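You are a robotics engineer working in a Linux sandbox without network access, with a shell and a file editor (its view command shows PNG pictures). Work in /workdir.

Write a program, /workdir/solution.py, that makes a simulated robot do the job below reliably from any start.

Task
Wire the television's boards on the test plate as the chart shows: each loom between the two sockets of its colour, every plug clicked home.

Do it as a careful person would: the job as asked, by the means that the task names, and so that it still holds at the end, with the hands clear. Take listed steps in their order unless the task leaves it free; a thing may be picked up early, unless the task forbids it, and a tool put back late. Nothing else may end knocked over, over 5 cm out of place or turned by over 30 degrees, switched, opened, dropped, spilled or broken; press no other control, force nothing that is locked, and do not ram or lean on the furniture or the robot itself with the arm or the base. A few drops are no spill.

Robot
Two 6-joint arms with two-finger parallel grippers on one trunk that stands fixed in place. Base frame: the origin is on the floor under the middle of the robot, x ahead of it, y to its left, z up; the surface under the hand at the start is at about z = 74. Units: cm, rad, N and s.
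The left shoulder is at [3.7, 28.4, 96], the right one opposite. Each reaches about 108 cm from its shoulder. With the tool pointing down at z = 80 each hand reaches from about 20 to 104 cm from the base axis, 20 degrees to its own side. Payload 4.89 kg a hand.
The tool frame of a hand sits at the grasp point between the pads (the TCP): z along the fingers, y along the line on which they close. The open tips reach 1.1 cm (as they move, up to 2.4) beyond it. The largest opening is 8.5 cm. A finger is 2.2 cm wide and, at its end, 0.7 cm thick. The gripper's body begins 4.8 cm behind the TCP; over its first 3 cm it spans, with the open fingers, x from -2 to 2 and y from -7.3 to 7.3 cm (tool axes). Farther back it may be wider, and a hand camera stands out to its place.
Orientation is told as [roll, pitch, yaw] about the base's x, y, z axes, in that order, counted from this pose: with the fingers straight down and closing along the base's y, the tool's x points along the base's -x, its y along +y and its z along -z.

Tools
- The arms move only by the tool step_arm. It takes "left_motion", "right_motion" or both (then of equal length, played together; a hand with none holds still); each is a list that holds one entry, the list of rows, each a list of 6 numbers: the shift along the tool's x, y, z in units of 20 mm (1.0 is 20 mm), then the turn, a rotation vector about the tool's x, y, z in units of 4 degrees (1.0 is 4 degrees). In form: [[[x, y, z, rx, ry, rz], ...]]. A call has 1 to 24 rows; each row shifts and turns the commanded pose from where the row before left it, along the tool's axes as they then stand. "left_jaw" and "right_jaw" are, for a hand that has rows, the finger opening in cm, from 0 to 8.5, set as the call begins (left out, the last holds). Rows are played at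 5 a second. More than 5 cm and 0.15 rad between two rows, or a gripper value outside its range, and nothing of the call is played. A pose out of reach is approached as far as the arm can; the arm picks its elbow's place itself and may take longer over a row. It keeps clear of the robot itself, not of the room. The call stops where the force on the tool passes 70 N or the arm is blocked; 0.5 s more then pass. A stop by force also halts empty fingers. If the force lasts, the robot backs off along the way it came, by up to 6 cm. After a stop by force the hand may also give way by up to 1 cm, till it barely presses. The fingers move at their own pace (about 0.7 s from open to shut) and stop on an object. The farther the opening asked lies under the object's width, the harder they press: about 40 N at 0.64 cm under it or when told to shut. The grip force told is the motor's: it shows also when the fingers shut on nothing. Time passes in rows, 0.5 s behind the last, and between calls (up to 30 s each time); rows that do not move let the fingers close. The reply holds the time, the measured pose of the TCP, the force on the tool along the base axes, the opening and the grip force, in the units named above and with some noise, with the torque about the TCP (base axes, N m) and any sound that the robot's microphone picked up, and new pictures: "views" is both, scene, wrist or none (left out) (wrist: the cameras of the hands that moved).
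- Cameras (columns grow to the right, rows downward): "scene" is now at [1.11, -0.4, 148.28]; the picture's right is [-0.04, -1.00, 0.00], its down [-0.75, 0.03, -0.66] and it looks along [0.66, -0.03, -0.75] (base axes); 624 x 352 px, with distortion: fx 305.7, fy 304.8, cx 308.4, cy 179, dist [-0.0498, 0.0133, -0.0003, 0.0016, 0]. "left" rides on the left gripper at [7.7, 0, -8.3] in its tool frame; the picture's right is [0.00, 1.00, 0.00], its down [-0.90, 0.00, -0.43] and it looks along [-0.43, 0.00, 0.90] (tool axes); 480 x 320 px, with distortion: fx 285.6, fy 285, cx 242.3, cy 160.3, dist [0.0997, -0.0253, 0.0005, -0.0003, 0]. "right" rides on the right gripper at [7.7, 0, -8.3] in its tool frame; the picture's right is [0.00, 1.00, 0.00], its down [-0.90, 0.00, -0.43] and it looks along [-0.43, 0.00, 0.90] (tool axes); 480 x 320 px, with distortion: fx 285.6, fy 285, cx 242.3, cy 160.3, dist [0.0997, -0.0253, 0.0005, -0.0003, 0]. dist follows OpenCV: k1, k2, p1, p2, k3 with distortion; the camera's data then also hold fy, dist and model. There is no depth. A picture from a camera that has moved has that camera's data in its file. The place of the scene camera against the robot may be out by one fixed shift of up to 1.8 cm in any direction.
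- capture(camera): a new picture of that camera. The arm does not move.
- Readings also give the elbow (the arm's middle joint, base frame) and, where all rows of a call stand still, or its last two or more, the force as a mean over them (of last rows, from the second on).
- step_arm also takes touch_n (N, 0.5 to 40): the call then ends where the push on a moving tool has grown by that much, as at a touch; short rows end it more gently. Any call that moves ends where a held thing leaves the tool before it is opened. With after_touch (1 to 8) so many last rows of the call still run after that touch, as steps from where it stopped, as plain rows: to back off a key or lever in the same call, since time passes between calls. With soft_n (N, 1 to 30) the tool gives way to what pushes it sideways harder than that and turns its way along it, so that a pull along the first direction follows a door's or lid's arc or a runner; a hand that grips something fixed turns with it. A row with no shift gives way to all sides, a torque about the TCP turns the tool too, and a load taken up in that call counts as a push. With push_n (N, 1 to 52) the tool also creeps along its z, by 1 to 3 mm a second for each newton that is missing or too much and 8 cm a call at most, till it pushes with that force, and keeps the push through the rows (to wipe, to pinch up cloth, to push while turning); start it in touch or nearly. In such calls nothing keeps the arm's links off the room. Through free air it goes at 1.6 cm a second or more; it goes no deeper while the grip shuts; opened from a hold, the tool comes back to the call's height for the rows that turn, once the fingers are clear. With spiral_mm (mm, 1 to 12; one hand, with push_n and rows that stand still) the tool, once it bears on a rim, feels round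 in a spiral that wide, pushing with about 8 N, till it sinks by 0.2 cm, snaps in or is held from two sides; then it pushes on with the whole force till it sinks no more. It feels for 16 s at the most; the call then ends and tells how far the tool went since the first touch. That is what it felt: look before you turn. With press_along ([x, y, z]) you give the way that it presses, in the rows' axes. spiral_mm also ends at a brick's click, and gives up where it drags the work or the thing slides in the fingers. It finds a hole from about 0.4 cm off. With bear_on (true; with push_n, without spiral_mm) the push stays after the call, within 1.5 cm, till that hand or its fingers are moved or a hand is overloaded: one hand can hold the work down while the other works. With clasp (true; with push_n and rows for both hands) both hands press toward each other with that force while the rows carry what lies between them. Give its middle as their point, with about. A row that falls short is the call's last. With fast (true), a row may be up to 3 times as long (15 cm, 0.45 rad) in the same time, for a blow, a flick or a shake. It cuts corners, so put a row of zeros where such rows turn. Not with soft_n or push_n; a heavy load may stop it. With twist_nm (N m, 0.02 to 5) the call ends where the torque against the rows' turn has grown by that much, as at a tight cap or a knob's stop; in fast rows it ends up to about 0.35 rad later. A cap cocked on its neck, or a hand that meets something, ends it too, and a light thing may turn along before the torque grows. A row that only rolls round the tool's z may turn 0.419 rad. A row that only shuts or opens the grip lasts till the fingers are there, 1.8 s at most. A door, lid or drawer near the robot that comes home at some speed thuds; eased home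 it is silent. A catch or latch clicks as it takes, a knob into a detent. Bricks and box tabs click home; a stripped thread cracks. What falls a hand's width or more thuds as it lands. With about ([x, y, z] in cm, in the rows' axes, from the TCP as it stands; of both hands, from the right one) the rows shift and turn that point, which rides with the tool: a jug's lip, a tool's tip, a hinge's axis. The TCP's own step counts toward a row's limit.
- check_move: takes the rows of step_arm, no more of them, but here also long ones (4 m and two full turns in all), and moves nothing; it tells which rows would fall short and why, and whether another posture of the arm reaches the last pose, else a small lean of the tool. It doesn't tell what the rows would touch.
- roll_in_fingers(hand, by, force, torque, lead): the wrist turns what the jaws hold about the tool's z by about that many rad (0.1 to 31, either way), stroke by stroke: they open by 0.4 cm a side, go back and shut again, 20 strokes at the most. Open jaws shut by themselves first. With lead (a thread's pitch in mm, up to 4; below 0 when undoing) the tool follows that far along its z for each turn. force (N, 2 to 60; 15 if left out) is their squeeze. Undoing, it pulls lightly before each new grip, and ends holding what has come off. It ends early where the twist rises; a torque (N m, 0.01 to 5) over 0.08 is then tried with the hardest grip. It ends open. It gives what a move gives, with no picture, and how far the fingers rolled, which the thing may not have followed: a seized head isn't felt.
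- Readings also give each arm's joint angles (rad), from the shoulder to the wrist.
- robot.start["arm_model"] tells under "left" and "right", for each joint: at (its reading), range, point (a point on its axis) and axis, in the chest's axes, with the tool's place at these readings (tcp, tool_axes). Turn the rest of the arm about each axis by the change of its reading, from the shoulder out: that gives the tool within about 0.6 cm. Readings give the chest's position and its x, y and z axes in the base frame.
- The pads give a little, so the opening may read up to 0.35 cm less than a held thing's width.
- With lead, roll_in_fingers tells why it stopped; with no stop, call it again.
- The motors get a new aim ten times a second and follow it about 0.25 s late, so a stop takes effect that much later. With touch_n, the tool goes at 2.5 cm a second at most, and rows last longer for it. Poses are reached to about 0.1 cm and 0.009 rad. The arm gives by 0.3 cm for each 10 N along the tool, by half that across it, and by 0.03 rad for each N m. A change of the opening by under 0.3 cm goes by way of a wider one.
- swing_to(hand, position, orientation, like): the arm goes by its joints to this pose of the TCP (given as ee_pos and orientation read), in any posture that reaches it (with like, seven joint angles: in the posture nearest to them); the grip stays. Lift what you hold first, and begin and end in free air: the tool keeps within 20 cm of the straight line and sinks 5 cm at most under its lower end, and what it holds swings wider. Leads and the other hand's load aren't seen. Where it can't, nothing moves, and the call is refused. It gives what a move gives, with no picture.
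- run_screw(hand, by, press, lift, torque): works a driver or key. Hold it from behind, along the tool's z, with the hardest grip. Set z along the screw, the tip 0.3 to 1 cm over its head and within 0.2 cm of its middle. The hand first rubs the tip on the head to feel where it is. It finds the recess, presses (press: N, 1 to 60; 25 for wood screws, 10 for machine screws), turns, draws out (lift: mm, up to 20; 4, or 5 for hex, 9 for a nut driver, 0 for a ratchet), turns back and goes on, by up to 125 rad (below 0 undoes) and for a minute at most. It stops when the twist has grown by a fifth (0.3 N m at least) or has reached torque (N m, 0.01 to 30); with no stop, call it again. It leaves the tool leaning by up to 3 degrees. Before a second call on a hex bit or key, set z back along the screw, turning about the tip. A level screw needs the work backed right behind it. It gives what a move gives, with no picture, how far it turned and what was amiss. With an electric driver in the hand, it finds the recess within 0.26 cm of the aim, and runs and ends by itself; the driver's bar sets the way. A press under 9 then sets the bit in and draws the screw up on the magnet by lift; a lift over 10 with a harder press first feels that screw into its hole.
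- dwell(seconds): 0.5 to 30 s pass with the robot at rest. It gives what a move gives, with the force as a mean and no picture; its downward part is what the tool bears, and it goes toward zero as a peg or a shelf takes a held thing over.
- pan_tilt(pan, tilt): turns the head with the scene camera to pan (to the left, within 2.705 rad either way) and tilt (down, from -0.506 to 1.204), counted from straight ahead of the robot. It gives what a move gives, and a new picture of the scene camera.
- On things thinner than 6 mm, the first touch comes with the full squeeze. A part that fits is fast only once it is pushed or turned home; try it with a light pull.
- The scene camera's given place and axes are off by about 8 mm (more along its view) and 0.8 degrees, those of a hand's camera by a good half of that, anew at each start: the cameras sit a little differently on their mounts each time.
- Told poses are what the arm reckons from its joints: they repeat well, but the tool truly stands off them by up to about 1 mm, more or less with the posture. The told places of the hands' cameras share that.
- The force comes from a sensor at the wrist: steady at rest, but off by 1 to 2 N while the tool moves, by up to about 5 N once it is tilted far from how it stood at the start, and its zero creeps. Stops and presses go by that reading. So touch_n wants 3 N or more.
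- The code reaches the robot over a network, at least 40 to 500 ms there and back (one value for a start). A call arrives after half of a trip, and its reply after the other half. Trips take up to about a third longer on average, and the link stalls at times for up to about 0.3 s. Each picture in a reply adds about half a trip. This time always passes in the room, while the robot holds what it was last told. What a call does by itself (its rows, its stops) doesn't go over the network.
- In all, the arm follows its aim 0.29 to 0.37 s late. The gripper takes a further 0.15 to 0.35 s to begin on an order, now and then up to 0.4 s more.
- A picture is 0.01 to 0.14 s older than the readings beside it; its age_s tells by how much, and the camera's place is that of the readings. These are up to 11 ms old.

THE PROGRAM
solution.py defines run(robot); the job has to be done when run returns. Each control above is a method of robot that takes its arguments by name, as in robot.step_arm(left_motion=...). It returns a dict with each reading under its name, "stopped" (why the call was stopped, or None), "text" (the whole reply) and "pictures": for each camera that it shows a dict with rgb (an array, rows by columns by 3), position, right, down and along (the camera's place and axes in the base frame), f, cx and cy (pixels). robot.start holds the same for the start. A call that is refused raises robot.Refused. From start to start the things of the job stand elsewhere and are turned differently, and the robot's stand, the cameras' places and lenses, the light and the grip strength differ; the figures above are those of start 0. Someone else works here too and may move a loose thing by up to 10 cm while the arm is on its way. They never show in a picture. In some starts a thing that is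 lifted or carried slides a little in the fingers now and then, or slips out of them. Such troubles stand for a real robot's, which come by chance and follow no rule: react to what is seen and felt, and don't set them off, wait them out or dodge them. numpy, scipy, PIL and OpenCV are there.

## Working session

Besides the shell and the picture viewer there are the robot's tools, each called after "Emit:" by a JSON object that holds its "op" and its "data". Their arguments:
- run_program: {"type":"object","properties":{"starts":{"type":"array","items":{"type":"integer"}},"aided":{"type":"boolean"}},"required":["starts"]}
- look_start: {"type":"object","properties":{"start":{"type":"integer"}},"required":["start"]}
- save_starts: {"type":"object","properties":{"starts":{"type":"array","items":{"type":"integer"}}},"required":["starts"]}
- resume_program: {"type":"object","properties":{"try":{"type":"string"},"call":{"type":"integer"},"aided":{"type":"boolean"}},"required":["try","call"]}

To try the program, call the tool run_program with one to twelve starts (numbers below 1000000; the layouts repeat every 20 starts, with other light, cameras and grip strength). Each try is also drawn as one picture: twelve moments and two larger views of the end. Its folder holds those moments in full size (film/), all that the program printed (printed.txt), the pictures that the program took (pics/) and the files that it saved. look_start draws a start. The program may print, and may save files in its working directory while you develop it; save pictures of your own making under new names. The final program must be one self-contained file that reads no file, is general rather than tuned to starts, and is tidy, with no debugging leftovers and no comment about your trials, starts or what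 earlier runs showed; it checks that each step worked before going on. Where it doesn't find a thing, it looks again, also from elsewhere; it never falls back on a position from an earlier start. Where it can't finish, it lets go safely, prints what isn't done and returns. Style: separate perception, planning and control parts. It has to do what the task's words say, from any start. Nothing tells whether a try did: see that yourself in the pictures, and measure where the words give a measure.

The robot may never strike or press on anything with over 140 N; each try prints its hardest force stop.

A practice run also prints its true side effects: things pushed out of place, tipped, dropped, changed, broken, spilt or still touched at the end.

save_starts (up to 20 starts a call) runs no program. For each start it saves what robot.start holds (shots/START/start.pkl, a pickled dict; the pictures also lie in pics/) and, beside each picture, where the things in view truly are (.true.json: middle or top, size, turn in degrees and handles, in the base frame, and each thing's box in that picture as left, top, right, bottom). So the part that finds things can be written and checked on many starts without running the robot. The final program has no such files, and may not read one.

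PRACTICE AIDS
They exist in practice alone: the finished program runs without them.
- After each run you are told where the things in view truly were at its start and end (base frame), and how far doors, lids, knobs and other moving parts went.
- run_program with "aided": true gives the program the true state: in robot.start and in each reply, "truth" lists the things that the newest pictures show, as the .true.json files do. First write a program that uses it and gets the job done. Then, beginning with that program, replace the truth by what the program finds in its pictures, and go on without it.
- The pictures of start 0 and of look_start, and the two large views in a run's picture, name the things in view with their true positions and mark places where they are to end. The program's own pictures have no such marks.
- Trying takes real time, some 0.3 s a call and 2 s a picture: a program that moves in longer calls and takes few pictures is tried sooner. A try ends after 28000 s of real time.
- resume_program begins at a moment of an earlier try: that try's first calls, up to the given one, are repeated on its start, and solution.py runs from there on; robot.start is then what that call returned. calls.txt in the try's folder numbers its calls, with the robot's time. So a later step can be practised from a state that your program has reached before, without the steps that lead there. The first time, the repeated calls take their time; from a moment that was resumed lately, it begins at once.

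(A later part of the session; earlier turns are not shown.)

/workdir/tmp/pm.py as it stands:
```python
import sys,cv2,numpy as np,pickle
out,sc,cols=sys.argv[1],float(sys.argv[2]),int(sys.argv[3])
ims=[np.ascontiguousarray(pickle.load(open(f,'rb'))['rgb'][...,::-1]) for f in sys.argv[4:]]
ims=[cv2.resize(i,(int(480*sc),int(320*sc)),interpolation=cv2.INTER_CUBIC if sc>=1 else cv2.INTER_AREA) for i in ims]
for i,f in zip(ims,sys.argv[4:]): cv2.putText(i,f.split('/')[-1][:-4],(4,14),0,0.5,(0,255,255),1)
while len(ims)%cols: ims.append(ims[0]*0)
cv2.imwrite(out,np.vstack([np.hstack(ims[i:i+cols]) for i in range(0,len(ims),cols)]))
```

Emit:
{"op": "run_program", "data": {"starts": [12], "aided": true}}

```text
start 12: the program ran to its end; ended at 557 s after 241 calls; force stops 0; side effects: none; picture: runs/013_start12/film.png
truly, at the start (base frame, cm): red loom middle [57.5, 41.3, 74.3]; red plug middle [54.2, 33.3, 74.5], turned -83.0 degrees; red plug middle [58.8, 32.8, 74.5], turned -146.0 degrees; yellow loom middle [81.6, 41.7, 74.3]; yellow plug middle [80.2, 33.2, 74.5], turned 64.0 degrees; yellow plug middle [84.8, 33.7, 74.5], turned 112.0 degrees; blue loom middle [67.2, -27.1, 74.3]; blue plug middle [65.0, -18.8, 74.5], turned 83.0 degrees; blue plug middle [69.6, -18.9, 74.5], turned 102.0 degrees; green loom middle [53.5, -25.7, 74.3]; green plug middle [55.5, -17.4, 74.5], turned -100.0 degrees; green plug middle [59.5, -19.6, 74.5], turned -132.0 degrees; orange loom middle [78.4, -26.9, 74.3]; orange plug middle [77.4, -18.4, 74.5], turned 3.0 degrees; orange plug middle [81.9, -19.1, 74.5], turned -124.0 degrees
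truly, at the end (base frame, cm): red loom middle [60.9, 12.2, 85.4]; red plug middle [61.0, 17.0, 77.2], turned -180.0 degrees; red plug middle [60.9, 8.5, 77.3], turned -180.0 degrees; yellow loom middle [74.6, 18.7, 85.0]; yellow plug middle [77.9, 23.0, 77.2], turned -179.0 degrees; yellow plug middle [69.7, 17.0, 77.3], turned -179.0 degrees; blue loom middle [69.4, 7.6, 84.6]; blue plug middle [73.5, 8.5, 77.3], turned 180.0 degrees; blue plug middle [66.1, 3.5, 77.3], turned -180.0 degrees; green loom middle [74.4, 6.4, 84.5]; green plug middle [74.0, 0.0, 77.3], turned 179.0 degrees; green plug middle [74.3, 12.8, 76.3], turned 174.0 degrees; orange loom middle [68.5, -8.8, 84.7]; orange plug middle [63.5, -6.8, 77.2], turned -179.0 degrees; orange plug middle [73.0, -7.0, 77.3], turned -180.0 degrees; wiring chart middle [94.5, 6.0, 87.3], turned -93.0 degrees
sured one']
blue ins [-0.18  0.09 -0.26] [-2.  -1.4  2.8] heard: snap
blue_stand [((-0.0, 0.0, -0.0), 179.0, 3), ((0.5, 8.1, -1.3), 180.0, 8)] [([0.9, 5.1, 7.3], 90.2)]
      [138] ["stopped in row 8 (right hand): the force on the tool changed by as much as was asked; the commanded pose now lies on the row's line, as far along as the tool got"]
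grip 2.88
      [146] ['the right tool went since the first touch: [-0.23, -0.02, -0.76]', 'heard: snap', 'stopped in row 5 (right hand): it sank and bears again, or is held from two sides; the commanded pose is now the measured one']
blue ins [-0.27 -0.03 -0.09] [-3.7  0.6  4. ] heard: snap
blue_done [((5.0, -0.5, 3.3), 180.0, 2), ((-2.4, -5.5, 3.3), -180.0, 5)] [([0.8, -1.0, 10.5], 89.5)]
yellow_hang [((-0.0, -3.9, 15.6), -178.0, 1), ((0.5, -8.7, 1.9), -175.0, 15)] [([0.8, -10.1, 14.3], 97.3)]
      [172] ['the left tool went since the first touch: [0.01, -0.1, -0.69]', 'heard: snap', 'stopped in row 5 (left hand): it sank and bears again, or is held from two sides; the commanded pose is now the measured one']
yellow ins [-0.02 -0.08  0.06] [ 0.5 -0.1  2.8] heard: snap
yellow_stand [((-0.0, 0.0, -0.1), -179.0, 0), ((0.6, -7.7, -0.6), -176.0, 0)] [([0.6, -4.6, 7.8], 90.7)]
grip 1.79
      [191] ['the left tool went since the first touch: [-0.12, -0.05, -0.65]', 'heard: snap', 'stopped in row 5 (left hand): it sank and bears again, or is held from two sides; the commanded pose is now the measured one']
yellow ins [-0.12 -0.05 -0.33] [-0.1 -0.4  2.5] heard: snap
yellow_done [((9.4, 14.0, 3.2), -179.0, 0), ((1.2, 8.0, 3.3), -179.0, 2)] [([6.1, 9.7, 11.0], 90.1)]
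red_hang [((-0.0, -8.5, 15.9), -179.0, 1), ((0.4, -13.3, 2.4), -177.0, 15)] [([0.6, -14.7, 14.7], 97.7)]
      [215] ['the left tool went since the first touch: [-0.1, -0.07, -0.7]', 'heard: snap', 'stopped in row 5 (left hand): it sank and bears again, or is held from two sides; the commanded pose is now the measured one']
red ins [-0.1  -0.07 -0.18] [-1.2  1.2  2.5] heard: snap
red_stand [((-0.0, 0.0, -0.1), -180.0, 1), ((0.6, -11.0, 0.1), -178.0, 7)] [([0.5, -5.5, 8.0], 90.7)]
grip 2.41
      [234] ['the left tool went since the first touch: [-0.43, -0.1, -0.78]', 'heard: snap', 'stopped in row 5 (left hand): it sank and bears again, or is held from two sides; the commanded pose is now the measured one']
red ins [-0.4  -0.08 -0.19] [0.4 0.4 2.4] heard: snap
red_done [((-7.5, 8.0, 3.2), -180.0, 0), ((-7.6, -0.5, 3.3), -180.0, 5)] [([-7.6, 3.2, 11.4], 91.0)]
```

```bash
cd /workdir; d=$(ls -d runs/*|tail -1); grep -v "^   " $d/printed.txt | head -18|cut -c1-200; python3 tmp/pm.py tmp/a.png 0.9 4 $(ls $d/p*_{held,top}.pkl | sort)
```

```text
left 3 5 [68.54  8.93 73.98] -0.05 [-0.31 -0.11  0.08] [-0.13  0.13 -0.43] 0.2
right 3 6 [68.52  8.97 74.01] -0.06 [-0.21 -0.04 -0.57] [-0.04 -0.39  0.32] 0.22
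orange_hang [((0.1, -7.7, 2.6), -179.0, 15), ((-0.1, -3.0, 16.1), 179.0, 0)] [([0.2, -9.2, 14.9], 97.9)]
orange ins [-0.07  0.01 -0.3 ] [0.5 1.4 3.5] heard: snap
orange_stand [((0.3, -6.5, -1.9), -179.0, 7), ((0.0, 0.0, -0.0), -179.0, 2)] [([0.2, -5.0, 7.0], 89.8)]
grip 2.13
orange ins [-0.1  0.  -0.3] [-0.5  2.8  1.7] heard: snap
orange_done [((-5.0, -15.8, 3.2), -179.0, 0), ((4.5, -16.0, 3.3), -179.0, 2)] [([-0.0, -18.0, 10.7], 89.6)]
green_hang [((-0.1, 8.9, 16.2), 180.0, 1), ((0.4, 13.6, 2.3), 175.0, 15)] [([0.7, 15.1, 14.7], 97.9)]
green ins [-0.15  0.07 -0.24] [-1.2  0.9  3.6] heard: snap
green_stand [((-0.0, 0.0, -0.0), 179.0, 2), ((0.3, 12.8, -1.0), 177.0, 19)] [([0.3, 6.4, 7.2], 89.8)]
grip 0.0
green ins [-1.24 -0.26 -1.38] [-0.2  1.2  2.6] 
green_done [((5.5, -9.0, 3.3), 179.0, 2), ((5.8, 3.8, 2.3), 175.0, 19)] [([5.9, -2.6, 10.5], 89.8)]
blue_hang [((-0.0, 4.0, 16.2), 179.0, 1), ((0.3, 9.0, 2.6), 178.0, 15)] [([0.5, 10.4, 15.0], 97.9)]
blue ins [-0.18  0.09 -0.26] [-2.  -1.4  2.8] heard: snap
blue_stand [((-0.0, 0.0, -0.0), 179.0, 3), ((0.5, 8.1, -1.3), 180.0, 8)] [([0.9, 5.1, 7.3], 90.2)]
grip 2.88
```

View /workdir/tmp/a.png

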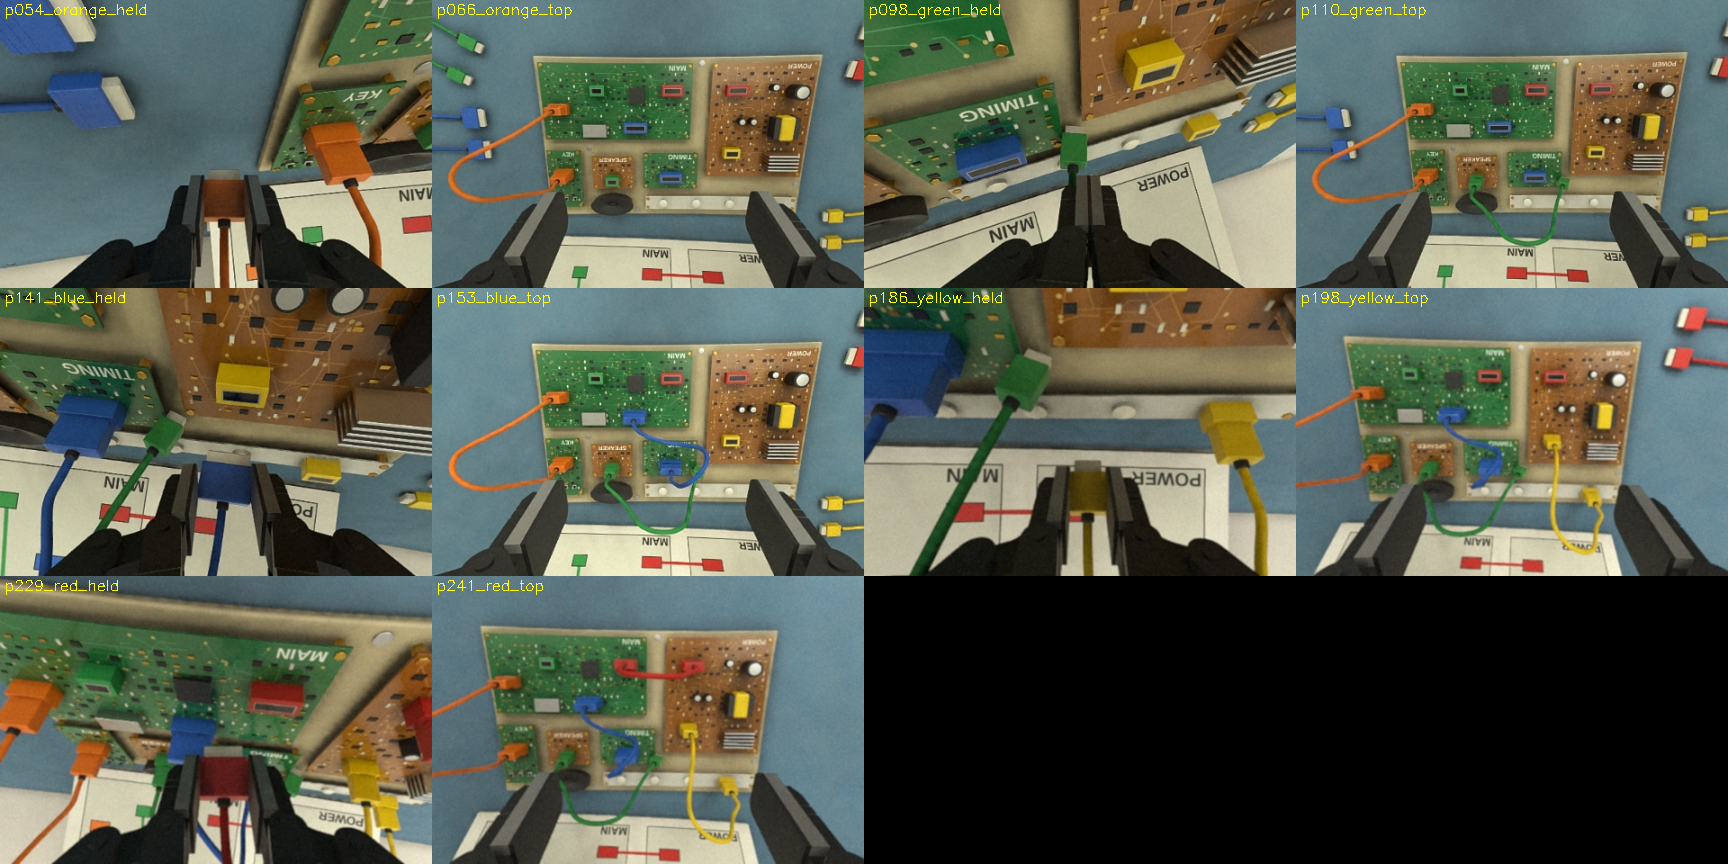

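```bash
cd /workdir && ls && wc -l src/* && cat src/a_head.py src/b_plate.py
```

```text
am.py
body.py
body_collect.py
dev.py
exp_common.py
lib0.py
pics
runs
shots
solution.py
src
start0
tmp
   88 src/a_head.py
  188 src/b_plate.py
   58 src/d_kin.py
   77 src/f_arm.py
  411 total
"""Wire the television's boards: five looms, ten plugs, each clicked into a socket of its colour.

The plugs lie flat and the sockets face up, so a plug is taken by its narrow sides with the
hand leaning over its lead, turned tongue-down and pressed home.  The loom's other plug is
stood on its tongue on the way, and is then fetched from there.

Parts: the workpieces' shapes, PERCEPTION, PLANNING, CONTROL, THE JOB.  Units: cm, rad, N.
"""
import math
from dataclasses import dataclass

import cv2
import numpy as np
from scipy.optimize import least_squares
from scipy.spatial.transform import Rotation

X, Y, Z = np.eye(3)
HANDS = ("left", "right")
TABLE_Z = 74.0

# The test plate in its own frame: origin on the table under its middle, axes as on the chart.
PLATE_HALF = (11.5, 19.0)
BOARD_Z = 1.1
GREEN_BOARDS = ((-10.9, -0.5, -18.4, 2.4), (1.4, 7.0, -4.5, 3.7), (0.9, 10.0, -18.6, -13.7))
BROWN_BOARDS = ((-10.8, 5.0, 5.0, 18.2), (1.8, 7.0, -12.1, -6.1))
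# Middles of the socket mouths; the first of each pair is wired first.
SOCKETS = {
    "orange": ((4.5, -16.0, 2.67), (-5.0, -15.8, 2.67)),
    "green": ((5.5, -9.0, 2.67), (-7.5, -10.5, 2.67)),
    "blue": ((5.0, -0.5, 2.67), (-2.5, -5.5, 2.67)),
    "yellow": ((9.4, 14.0, 2.67), (1.2, 8.0, 2.67)),
    "red": ((-7.5, 8.0, 2.67), (-7.5, -0.5, 2.67)),
}

# A plug in its own frame: x out of its broad face, y across its width, z towards the tongue.
PLUG_WIDTH = {"orange": 2.1, "green": 1.5, "blue": 2.8, "yellow": 1.8, "red": 2.4}
PLUG_HALF_THICK = 0.5
PLUG_BACK, PLUG_FRONT, PLUG_TIP = -1.35, 0.65, 1.35


def unit(v):
    v = np.asarray(v, float)
    return v / np.linalg.norm(v)


def turn(rotvec):
    return Rotation.from_rotvec(rotvec).as_matrix()


def rotvec_of(matrix):
    return Rotation.from_matrix(matrix).as_rotvec()


@dataclass(frozen=True)
class Pose:
    """A frame: its origin p and the matrix R whose columns are its axes."""
    p: np.ndarray
    R: np.ndarray

    def __matmul__(self, other):
        return Pose(self.p + self.R @ other.p, self.R @ other.R)

    def inverse(self):
        return Pose(-self.R.T @ self.p, self.R.T)

    def apply(self, points):
        return np.asarray(points, float) @ self.R.T + self.p

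    def local(self, points):
        return (np.asarray(points, float) - self.p) @ self.R

    def shifted(self, by):
        return Pose(self.p + by, self.R)

    def nudged(self, twist):
        """Shifted by twist[:3] and turned by twist[3:], both in its own axes."""
        return self @ Pose(np.asarray(twist[:3], float), turn(twist[3:]))

    def towards(self, other, share):
        spin = turn(share * rotvec_of(self.R.T @ other.R))
        return Pose(self.p + share * (other.p - self.p), self.R @ spin)

    def gap(self, other):
        """Distance and angle to another pose."""
        return (float(np.linalg.norm(other.p - self.p)),
                float(np.linalg.norm(rotvec_of(self.R.T @ other.R))))


# =============================================================================================
# PERCEPTION
# =============================================================================================

class View:
    """A picture with its camera; `mount` corrects the camera's told place, in its own axes."""

    def __init__(self, picture, mount=None):
        self.rgb = np.asarray(picture["rgb"], np.float32)
        axes = np.column_stack([picture["right"], picture["down"], picture["along"]])
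        self.told = Pose(np.asarray(picture["position"], float), Rotation.from_matrix(axes).as_matrix())
        self.pose = self.told if mount is None else self.told.nudged(mount)
        self.focal = np.array([picture["f"], picture.get("fy", picture["f"])], float)
        self.centre = np.array([picture["cx"], picture["cy"]], float)
        self.dist = np.asarray(picture.get("dist", np.zeros(5)), float)
        self.size = np.array(self.rgb.shape[1::-1])

    def project(self, points, pose=None):
        """Pixels of base-frame points; those behind or far beside the lens land off the picture."""
        q = (pose or self.pose).local(points)
        depth = np.maximum(q[..., 2], 1e-3)
        x, y = q[..., 0] / depth, q[..., 1] / depth
        r2 = np.minimum(x * x + y * y, 1.6)
        k1, k2, p1, p2, k3 = self.dist
        gain = 1 + r2 * (k1 + r2 * (k2 + r2 * k3))
        x, y = np.clip(x, -3, 3), np.clip(y, -3, 3)
        u = x * gain + 2 * p1 * x * y + p2 * (r2 + 2 * x * x)
        v = y * gain + p1 * (r2 + 2 * y * y) + 2 * p2 * x * y
        return np.stack([u, v], -1) * self.focal + self.centre

    def rays(self, pixels):
        """Base-frame directions of the rays through pixels, scaled to a depth of one."""
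        lens = np.array([[self.focal[0], 0, self.centre[0]], [0, self.focal[1], self.centre[1]], [0, 0, 1]])
        flat = cv2.undistortPoints(np.asarray(pixels, float).reshape(-1, 1, 2), lens, self.dist)[:, 0]
        return np.column_stack([flat, np.ones(len(flat))]) @ self.pose.R.T

    def shows(self, pixels, margin=0):
        return np.all((pixels >= margin) & (pixels <= self.size - 1 - margin), axis=-1)

    def scale_at(self, point):
        """Pixels per cm at a point."""
        return self.focal[0] / max(self.pose.local(point)[2], 1.0)


def sample(image, pixels):
    """Bilinear readings of an image at an array of pixels; zero off the picture."""
    shape = pixels.shape[:-1]
    flat = pixels.reshape(-1, 2).astype(np.float32)
    count = len(flat)
    flat = np.concatenate([flat, np.zeros((-count % 1024, 2), np.float32)]).reshape(-1, 1024, 2)
    out = cv2.remap(image, flat, None, cv2.INTER_LINEAR, borderMode=cv2.BORDER_CONSTANT)
    return out.reshape((-1,) + image.shape[2:])[:count].reshape(shape + image.shape[2:])


def level_grid(frame, xs, ys, z=0.0):
    gx, gy = np.meshgrid(xs, ys, indexing="ij")
    return frame.apply(np.stack([gx, gy, np.full_like(gx, z)], -1))


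def colourness(rgb, colour):
    """How strongly pixels lean towards a loom's colour; about zero for white, grey and black."""
    r, g, b = rgb[..., 0], rgb[..., 1], rgb[..., 2]
    return {"red": r - g, "orange": r - b, "yellow": (r + g) / 2 - b,
            "green": g - (r + b) / 2, "blue": b - r}[colour]


def plate_pose(x, y, yaw, z=TABLE_Z):
    return Pose(np.array([x, y, z]), turn(yaw * Z))


def find_plate(view):
    """Rough pose of the plate, from the pattern of its green and brown boards; or None."""
    cell = 0.4
    xs, ys = np.arange(25, 125, cell), np.arange(-70, 70, cell)
    top = sample(view.rgb, view.project(level_grid(plate_pose(0, 0, 0), xs, ys, BOARD_Z)))
    r, g, b = np.moveaxis(top / (top.sum(-1, keepdims=True) + 40), -1, 0)
    seen = np.dstack([np.clip(g - np.maximum(r, b), 0, 0.08), np.clip(r - g - 0.03, 0, 0.08)])
    reach = np.arange(-26, 26.01, cell)
    best = (0.55, None)
    for yaw in np.radians(np.arange(-24, 25, 2)):
        at = level_grid(plate_pose(0, 0, -yaw), reach[22:-22], reach)
        pattern = np.zeros(at.shape[:2] + (2,), np.float32)
        for layer, boards in enumerate((GREEN_BOARDS, BROWN_BOARDS)):
            for x0, x1, y0, y1 in boards:
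                pattern[(at[..., 0] > x0) & (at[..., 0] < x1) & (at[..., 1] > y0) & (at[..., 1] < y1), layer] = 1
        match = cv2.matchTemplate(seen.astype(np.float32), pattern, cv2.TM_CCOEFF_NORMED)
        i, j = np.unravel_index(np.argmax(match), match.shape)
        if match[i, j] > best[0]:
            best = (match[i, j], plate_pose(xs[i] - reach[22], ys[j] - reach[0], yaw))
    return best[1]


def mouth_match(view, plate, colour, mouth, reach, cell):
    """Likeness to a socket's top (a coloured frame round a grey mouth) for shifts up to `reach`."""
    half_x, half_y = 0.40, PLUG_WIDTH[colour] / 2 - 0.07
    nx, ny, n = round((half_x + 0.2) / cell), round((half_y + 0.19) / cell), round(reach / cell)
    gx, gy = np.meshgrid(np.arange(-nx, nx + 1) * cell, np.arange(-ny, ny + 1) * cell, indexing="ij")
    soft = 0.9 / view.scale_at(plate.apply(mouth))
    pattern = -(1 + np.tanh((half_x - abs(gx)) / soft)) * (1 + np.tanh((half_y - abs(gy)) / soft))
    points = level_grid(plate, mouth[0] + np.arange(-nx - n, nx + n + 1) * cell,
                        mouth[1] + np.arange(-ny - n, ny + n + 1) * cell, mouth[2])
    seen = sample(colourness(view.rgb, colour), view.project(points))
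    seen = np.maximum(seen, 0).astype(np.float32)
    pattern = (pattern - pattern.mean()).astype(np.float32)
    depth = cv2.matchTemplate(seen, pattern, cv2.TM_CCORR) / np.sum(pattern ** 2) * 4
    return cv2.matchTemplate(seen, pattern, cv2.TM_CCOEFF_NORMED) * np.clip(depth / 20, 0, 1)


def all_sockets():
    return [(colour, k, np.array(mouth)) for colour, pair in SOCKETS.items() for k, mouth in enumerate(pair)]


def align_plate(view, plate, reach=4.0):
    """The plate shifted and turned to where its sockets show in a view from above."""
    cell = 0.1
    maps = [(mouth, cv2.dilate(np.maximum(mouth_match(view, plate, colour, mouth, reach + 1.5, cell), 0) ** 3,
                               np.ones((5, 5))))
            for colour, _, mouth in all_sockets()]
    n, rim = round(reach / cell), round(1.5 / cell)
    best = (-1, None)
    for yaw in np.radians(np.arange(-4, 4.1, 0.5)):
        total = 0
        for mouth, match in maps:
            i, j = rim + np.round((turn(yaw * Z) @ mouth - mouth)[:2] / cell).astype(int)
            total = total + match[i:i + 2 * n + 1, j:j + 2 * n + 1]
        total = cv2.blur(total, (3, 3))
        i, j = np.unravel_index(np.argmax(total), total.shape)
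        if total[i, j] > best[0]:
            best = (total[i, j], plate.nudged([(i - n) * cell, (j - n) * cell, 0, 0, 0, yaw]))
    return best[1]


def spot_mouths(view, plate, reach, wanted=None):
    """{(colour, index): pixel} of the empty socket mouths seen within `reach` of their places."""
    cell, found = 0.03, {}
    for colour, k, mouth in all_sockets():
        centre = plate.apply(mouth)
        scale = view.scale_at(centre)
        if (wanted is not None and (colour, k) not in wanted) or unit(view.pose.p - centre)[2] < 0.4:
            continue
        if not view.shows(view.project(centre), scale * (PLUG_WIDTH[colour] / 2 + 0.4)):
            continue
        match = mouth_match(view, plate, colour, mouth, reach, cell)
        i, j = np.unravel_index(np.argmax(match), match.shape)
        if match[i, j] < 0.75 or min(i, j) == 0 or max(i, j) == len(match) - 1:
            continue
        peak = [k0 + 0.5 * (a - c) / min(a - 2 * b + c, -1e-9)
                for k0, (a, b, c) in ((i, match[i - 1:i + 2, j]), (j, match[i, j - 1:j + 2]))]
        shift = (np.array(peak) - len(match) // 2) * cell
        found[colour, k] = view.project(plate.apply(mouth + np.append(shift, 0)))
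    return found


class Survey:
    """The plate's pose and the hand cameras' true mounts, fitted to all sightings of sockets."""

    def __init__(self, plate):
        self.plate = plate
        self.mount = {hand: np.zeros(6) for hand in HANDS}
        self.sightings = []

    def add(self, hand, view, mouths):
        if len(mouths) >= 2:
            places = np.array([SOCKETS[colour][k] for colour, k in mouths])
            self.sightings.append((hand, view, places, np.array(list(mouths.values()))))

    def count(self, hand):
        return sum(1 for sighting in self.sightings if sighting[0] == hand)

    def solve(self):
        """Refit; each view may stand a little off its told pose, as the arm does."""
        def misfit(x):
            plate = plate_pose(*x[:4])
            mounts = dict(zip(HANDS, x[4:16].reshape(2, 6)))
            out = [[(x[3] - TABLE_Z) / 0.15], x[4:16] / np.tile([0.5] * 3 + [0.01] * 3, 2) * 0.5]
            for (hand, view, places, pixels), slack in zip(self.sightings, x[16:].reshape(-1, 3)):
                camera = view.told.nudged(mounts[hand]).shifted(slack)
                out += [(view.project(plate.apply(places), camera) - pixels).ravel() / 0.4, slack / 0.05]
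            return np.concatenate(out)

        first = np.concatenate([self.plate.p[:2], [rotvec_of(self.plate.R)[2], self.plate.p[2]],
                                *self.mount.values(), np.zeros(3 * len(self.sightings))])
        x = least_squares(misfit, first, loss="soft_l1", x_scale="jac").x
        self.plate = plate_pose(*x[:4])
        self.mount = dict(zip(HANDS, x[4:16].reshape(2, 6)))
        self.residual = misfit(x)
```

```bash
cd /workdir && cat src/d_kin.py src/f_arm.py dev.py exp_common.py body_collect.py; cat tmp/pm.py
```

```text
# =============================================================================================
# PLANNING
# =============================================================================================

TOOL_DOWN = np.diag([-1.0, 1.0, -1.0])
CAMERA_AT = np.array([7.7, 0.0, -8.3])
CAMERA_ALONG = unit([-0.43, 0.0, 0.90])


def tool_axes(yaw, lean, roll=0.0):
    """Tool axes with the fingers pointing down and, by `lean`, towards the heading `yaw`."""
    return turn(yaw * Z) @ turn(roll * X) @ turn(-lean * Y) @ TOOL_DOWN


def camera_pose(target, distance, axes):
    """The tool pose with these axes from which the hand camera looks at `target`."""
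    return Pose(np.asarray(target, float) - axes @ (CAMERA_ALONG * distance + CAMERA_AT), axes)


class Kinematics:
    """One arm's chain of joints, from the model that the robot tells."""

    def __init__(self, start, hand):
        model = start["arm_model"][hand]
        chest = Pose(np.asarray(start["chest position"], float), np.asarray(start["chest axes"], float).T)
        self.joints = [k for k, axis in enumerate(model["axis"]) if any(axis)]
        self.zero = np.array(model["at"])[self.joints]
        self.limits = np.array(model["range"])[self.joints]
        self.points = chest.apply(np.array(model["point"])[self.joints])
        self.axes = np.array([unit(chest.R @ model["axis"][k]) for k in self.joints])
        axes = Rotation.from_matrix(chest.R @ np.array(model["tool_axes"]).T).as_matrix()
        self.tool = Pose(chest.apply(model["tcp"]), axes)

    def forward(self, angles):
        """The tool pose, and a point on each joint's axis with that axis."""
        frame, points, axes = Pose(np.zeros(3), np.eye(3)), [], []
        spins = turn(self.axes * (angles - self.zero)[:, None])
        for point, axis, spin in zip(self.points, self.axes, spins):
            points.append(frame.apply(point))
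            axes.append(frame.R @ axis)
            frame = frame @ Pose(point - spin @ point, spin)
        return frame @ self.tool, np.array(points), np.array(axes)

    def solve(self, pose, angles):
        """Joint angles for a pose, in the posture of `angles` and clear of the limits; or None."""
        angles = np.array(angles, float)
        for _ in range(25):
            tool, points, axes = self.forward(angles)
            error = np.concatenate([(pose.p - tool.p) / 30, rotvec_of(pose.R @ tool.R.T)])
            if np.abs(error).max() < 1e-3:
                free = np.minimum(angles - self.limits[:, 0], self.limits[:, 1] - angles)
                return angles if free.min() > 0.08 and free[2] > 0.25 and 0.25 < angles[4] < 2.85 else None
            jacobian = np.vstack([np.cross(axes, tool.p - points).T / 30, axes.T])
            step = jacobian.T @ np.linalg.solve(jacobian @ jacobian.T + 1e-3 * np.eye(6), error)
            angles += step / max(1.0, np.abs(step).max() / 0.4)
        return None


# =============================================================================================
# CONTROL
# =============================================================================================

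class Trouble(Exception):
    """A step did not work."""


def between(start, end, step=3.0, angle=0.12):
    """Evenly spaced poses from one pose (left out) to another."""
    distance, spin = start.gap(end)
    count = max(1, math.ceil(distance / step), math.ceil(spin / angle))
    return [start.towards(end, (k + 1) / count) for k in range(count)]


class Arm:
    """One arm: keeps its commanded pose and turns lists of poses into rows."""

    def __init__(self, robot, hand, readings):
        self.robot, self.hand, self.readings = robot, hand, readings
        self.side = 1 if hand == "left" else -1
        self.model = Kinematics(robot.start, hand)
        self.aim = self.pose
        self.sounds = ""

    @property
    def pose(self):
        spin = Rotation.from_euler("xyz", self.readings[self.hand + "_orientation"]).as_matrix()
        return Pose(np.array(self.readings[self.hand + "_ee_pos"], float), spin @ TOOL_DOWN)

    @property
    def angles(self):
        return np.array(self.readings[self.hand + "_joint angles"])[self.model.joints]

    @property
    def force(self):
        return np.array(self.readings[self.hand + "_wrist_force"], float)

    @property
    def opening(self):
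        return self.readings[self.hand + "_grip_width"]

    def follow(self, poses, jaw=None, rest=0, **feel):
        """Play poses, one a row, then `rest` still rows.  Returns why it stopped early, or None."""
        poses = list(poses)
        poses += [poses[-1] if poses else self.aim] * rest
        for first in range(0, len(poses), 24):
            rows = []
            for pose in poses[first:first + 24]:
                step = self.aim.inverse() @ pose
                rows.append([float(v) for v in (*step.p / 2, *np.degrees(rotvec_of(step.R)) / 4)])
                self.aim = pose
            order = {self.hand + "_motion": [rows], **feel}
            if jaw is not None:
                order[self.hand + "_jaw"] = float(jaw)
            reply = self.robot.step_arm(**order)
            self.readings.update(reply)
            self.sounds += "".join(line for line in reply["text"].splitlines() if "heard" in line)
            stopped = reply["stopped"] or ("out of reach" if "out of reach" in reply["text"] else None)
            if stopped or "push_n" in feel:
                self.aim = self.pose
            if stopped:
                return stopped
        return None

    def move(self, pose, step=3.0, angle=0.12, **options):
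        return self.follow(between(self.aim, pose, step, angle), **options)

    def grip(self, jaw):
        self.follow([], jaw=jaw, rest=6)

    def picture(self):
        reply = self.robot.capture(camera=self.hand)
        self.readings.update(reply)
        return reply["pictures"][self.hand]


import pickle, time as _time
np.set_printoptions(precision=2,suppress=True,linewidth=200)
class Spy:
    def __init__(s,robot):
        s.robot=robot; s.start=robot.start; s.Refused=robot.Refused; s.truth=robot.start.get('truth'); s.n=0; s.tag=''; s.log=[]; s.extra={}
    def __getattr__(s,name):
        f=getattr(s.robot,name)
        def g(**kw):
            r=f(**kw); s.n+=1
            if r.get('truth'): s.truth=r['truth']
            if name=='step_arm':
                ex=[l for l in r['text'].split('\n') if not l.startswith(('left_','right_','chest','head pan','time','left joints','right joints'))]
                if ex or r['stopped']: print('      [%d]'%s.n,[e[:200] for e in ex])
            for c,p in (r.get('pictures') or {}).items():
                q=dict(p); q['tag']=s.tag; q['cam']=c; q['truth']=r.get('truth'); q['read']={k:v for k,v in r.items() if k not in('pictures','text','truth')}; q.update(s.extra)
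                pickle.dump(q,open('p%03d_%s.pkl'%(s.n,s.tag),'wb'))
            return r
        return g
    def things(s,pre):
        t=s.truth['things'] if isinstance(s.truth,dict) else s.truth
        return [x for x in t if x['name'].startswith(pre)]
D=np.radians
def grasp_on(plug,theta,up=0.46):
    th=np.radians(theta); a,n=plug.R[:,2],plug.R[:,0]
    z=np.sin(th)*a-np.cos(th)*n; x=np.cos(th)*a+np.sin(th)*n
    return Pose(plug.p+up*n-2.44*z,np.column_stack([x,np.cross(z,x),z]))
def plug_pose(c,a,n): return Pose(np.array(c,float),np.column_stack([n,np.cross(a,n),a]))
def tell(robot,arm,c,org,lab):
    robot.tag=lab; arm.picture()
    print(lab,[(tuple((x['centre']-org).round(1).tolist()),x['yaw'],x['tilt']) for x in robot.things(c+' plug')],[((x['centre']-org).round(1).tolist(),x['top_z']) for x in robot.things(c+' loom')])
def run(robot):
    robot=Spy(robot); rd=dict(robot.start); T0={c:[np.array(x['centre']) for x in robot.things(c+' plug')] for c in SOCKETS}
    arms={h:Arm(robot,h,rd) for h in HANDS}
    sv=Survey(find_plate(View(robot.start['pictures']['scene'])))
    def park(arm): arm.move(Pose(np.array([52,48*arm.side,106.]),TOOL_DOWN),jaw=8.5)
    for a in arms.values(): park(a)
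    for h,arm in arms.items():
        s=arm.side; robot.tag='cal'
        for k,(tgt,dist,ax) in enumerate([((0,4*s,2.5),30,tool_axes(0,0)),((-4,6*s,2.5),18,tool_axes(0,D(30))),((2,6*s,2.5),19,tool_axes(D(-35*s),0)),((0,7*s,2.5),20,tool_axes(D(90*s),D(-55)))]):
            arm.move(camera_pose(sv.plate.apply(tgt),dist,ax),rest=2)
            v=View(arm.picture(),sv.mount[h])
            pl=align_plate(v,sv.plate,7) if k==0 else sv.plate
            m=spot_mouths(v,pl,0.9)
            if k==0 and h=='left': sv.plate=pl
            sv.add(h,v,m); sv.solve()
        print(h,k,len(m),sv.plate.p,np.degrees(rotvec_of(sv.plate.R)[2]).round(2),sv.mount[h][:3],np.degrees(sv.mount[h][3:]),np.sqrt(np.mean(sv.residual**2)).round(2))
        arm.move(arm.aim.shifted(12*Z)); park(arm)
    robot.extra={'plate':(sv.plate.p,sv.plate.R),'mount':dict(sv.mount)}
    P=sv.plate
    SPAN={'orange':-7,'green':13,'blue':8,'yellow':-8,'red':-12.5}
    def insert(arm,gi,c):
        robot.tag=c+'_over'
        arm.move(gi.shifted(2.5*Z),step=1,rest=2); arm.picture()
        arm.move(gi.shifted(0.9*Z),step=1,rest=2); arm.sounds=''
        arm.follow([],rest=5,push_n=22,spiral_mm=4,press_along=[float(v) for v in arm.aim.R.T@-Z])
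        print(c,'ins',arm.pose.p-gi.p,arm.force,arm.sounds)
        arm.grip(PLUG_WIDTH[c]+1.5)
        arm.move(arm.aim.nudged([0,0,-8,0,0,0]))
    for c in SOCKETS:
        arm=arms['left' if c in('red','yellow') else 'right']; s=arm.side
        span=SPAN[c]; side=np.sign(span)
        p0,p1=T0[c]; w=unit((p1-p0)*[1,1,0]); a=np.cross(w,Z)
        if a[1]*s>0: a=-a
        ytool=np.cross(a,Z)
        me=p0 if (p1-p0)@ytool*side>0 else p1
        g=grasp_on(plug_pose(me,a,Z),55)
        arm.move(g.shifted(22*Z-3*a),jaw=8.5)
        robot.tag=c+'_flat'
        arm.move(g.shifted(5*Z-3*a),rest=2); arm.picture()
        arm.move(g.shifted(1.5*Z),jaw=PLUG_WIDTH[c]+1.3,rest=3)
        arm.move(g,step=0.4,touch_n=5); arm.grip(0)
        arm.move(g.shifted(1.5*Z),step=1)
        up=grasp_on(plug_pose(me+2.5*Z,-Z,a),55)
        arm.move(up,angle=0.08)
        arm.move(up.shifted(30*Z),step=2)
        seat=plug_pose(P.apply(SOCKETS[c][0])+0.65*Z,-Z,-P.R[:,0]); gi=grasp_on(seat,55)
        dy=span-side*4.0
        arm.move(gi.shifted([0,dy,29]),step=2,angle=0.08,rest=3)
        arm.move(gi.shifted([0,dy,16]),step=2,rest=5); tell(robot,arm,c,seat.p,c+'_hang')
        arm.move(gi.shifted([0,dy,10.5]),step=1)
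        insert(arm,gi,c)
        L=seat.p+span*Y
        arm.move(camera_pose(L,19,tool_axes(0,D(35))),jaw=8.5,rest=2); tell(robot,arm,c,seat.p,c+'_stand')
        arm.move(camera_pose(L,22,tool_axes(D(-30*side),D(30))),rest=2); arm.picture()
        arm.move(camera_pose(L,22,tool_axes(D(25*side),D(30))),rest=2); arm.picture()
        t=max(robot.things(c+' plug'),key=lambda x:np.linalg.norm(x['centre']-seat.p))
        rel=t['centre']-seat.p; tilt=D(t['tilt'])*side*(1 if abs(rel[1])>8.7 else -1)
        a2=np.array([0,np.sin(tilt),-np.cos(tilt)])
        g=grasp_on(plug_pose(t['centre'],a2,-X),55,0.3)
        arm.move(g.nudged([0,0,-7,0,0,0]),jaw=PLUG_WIDTH[c]+1.4,rest=2); robot.tag=c+'_pre'; arm.picture()
        arm.move(g,step=1,touch_n=5); arm.grip(0); print('grip',arm.opening)
        robot.tag=c+'_held'; arm.move(g.shifted(3*Z),step=1,rest=2); arm.picture()
        seat2=plug_pose(P.apply(SOCKETS[c][1])+0.65*Z,-Z,-P.R[:,0]); gi=grasp_on(seat2,55,0.3)
        arm.move(gi.shifted(3.5*Z),step=1.5)
        insert(arm,gi,c)
        tell(robot,arm,c,P.p,c+'_done')
        arm.move(arm.aim.shifted(-6*X)); arm.move(Pose(np.append(arm.aim.p[:2],104),arm.aim.R))
        arm.move(camera_pose(P.apply([0,3*s,2]),36,tool_axes(0,D(-10))),jaw=8.5,rest=2); robot.tag=c+'_top'; arm.picture()
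        if c=='blue': park(arm)
import sys,cv2,numpy as np,pickle
out,sc,cols=sys.argv[1],float(sys.argv[2]),int(sys.argv[3])
ims=[np.ascontiguousarray(pickle.load(open(f,'rb'))['rgb'][...,::-1]) for f in sys.argv[4:]]
ims=[cv2.resize(i,(int(480*sc),int(320*sc)),interpolation=cv2.INTER_CUBIC if sc>=1 else cv2.INTER_AREA) for i in ims]
for i,f in zip(ims,sys.argv[4:]): cv2.putText(i,f.split('/')[-1][:-4],(4,14),0,0.5,(0,255,255),1)
while len(ims)%cols: ims.append(ims[0]*0)
cv2.imwrite(out,np.vstack([np.hstack(ims[i:i+cols]) for i in range(0,len(ims),cols)]))
```

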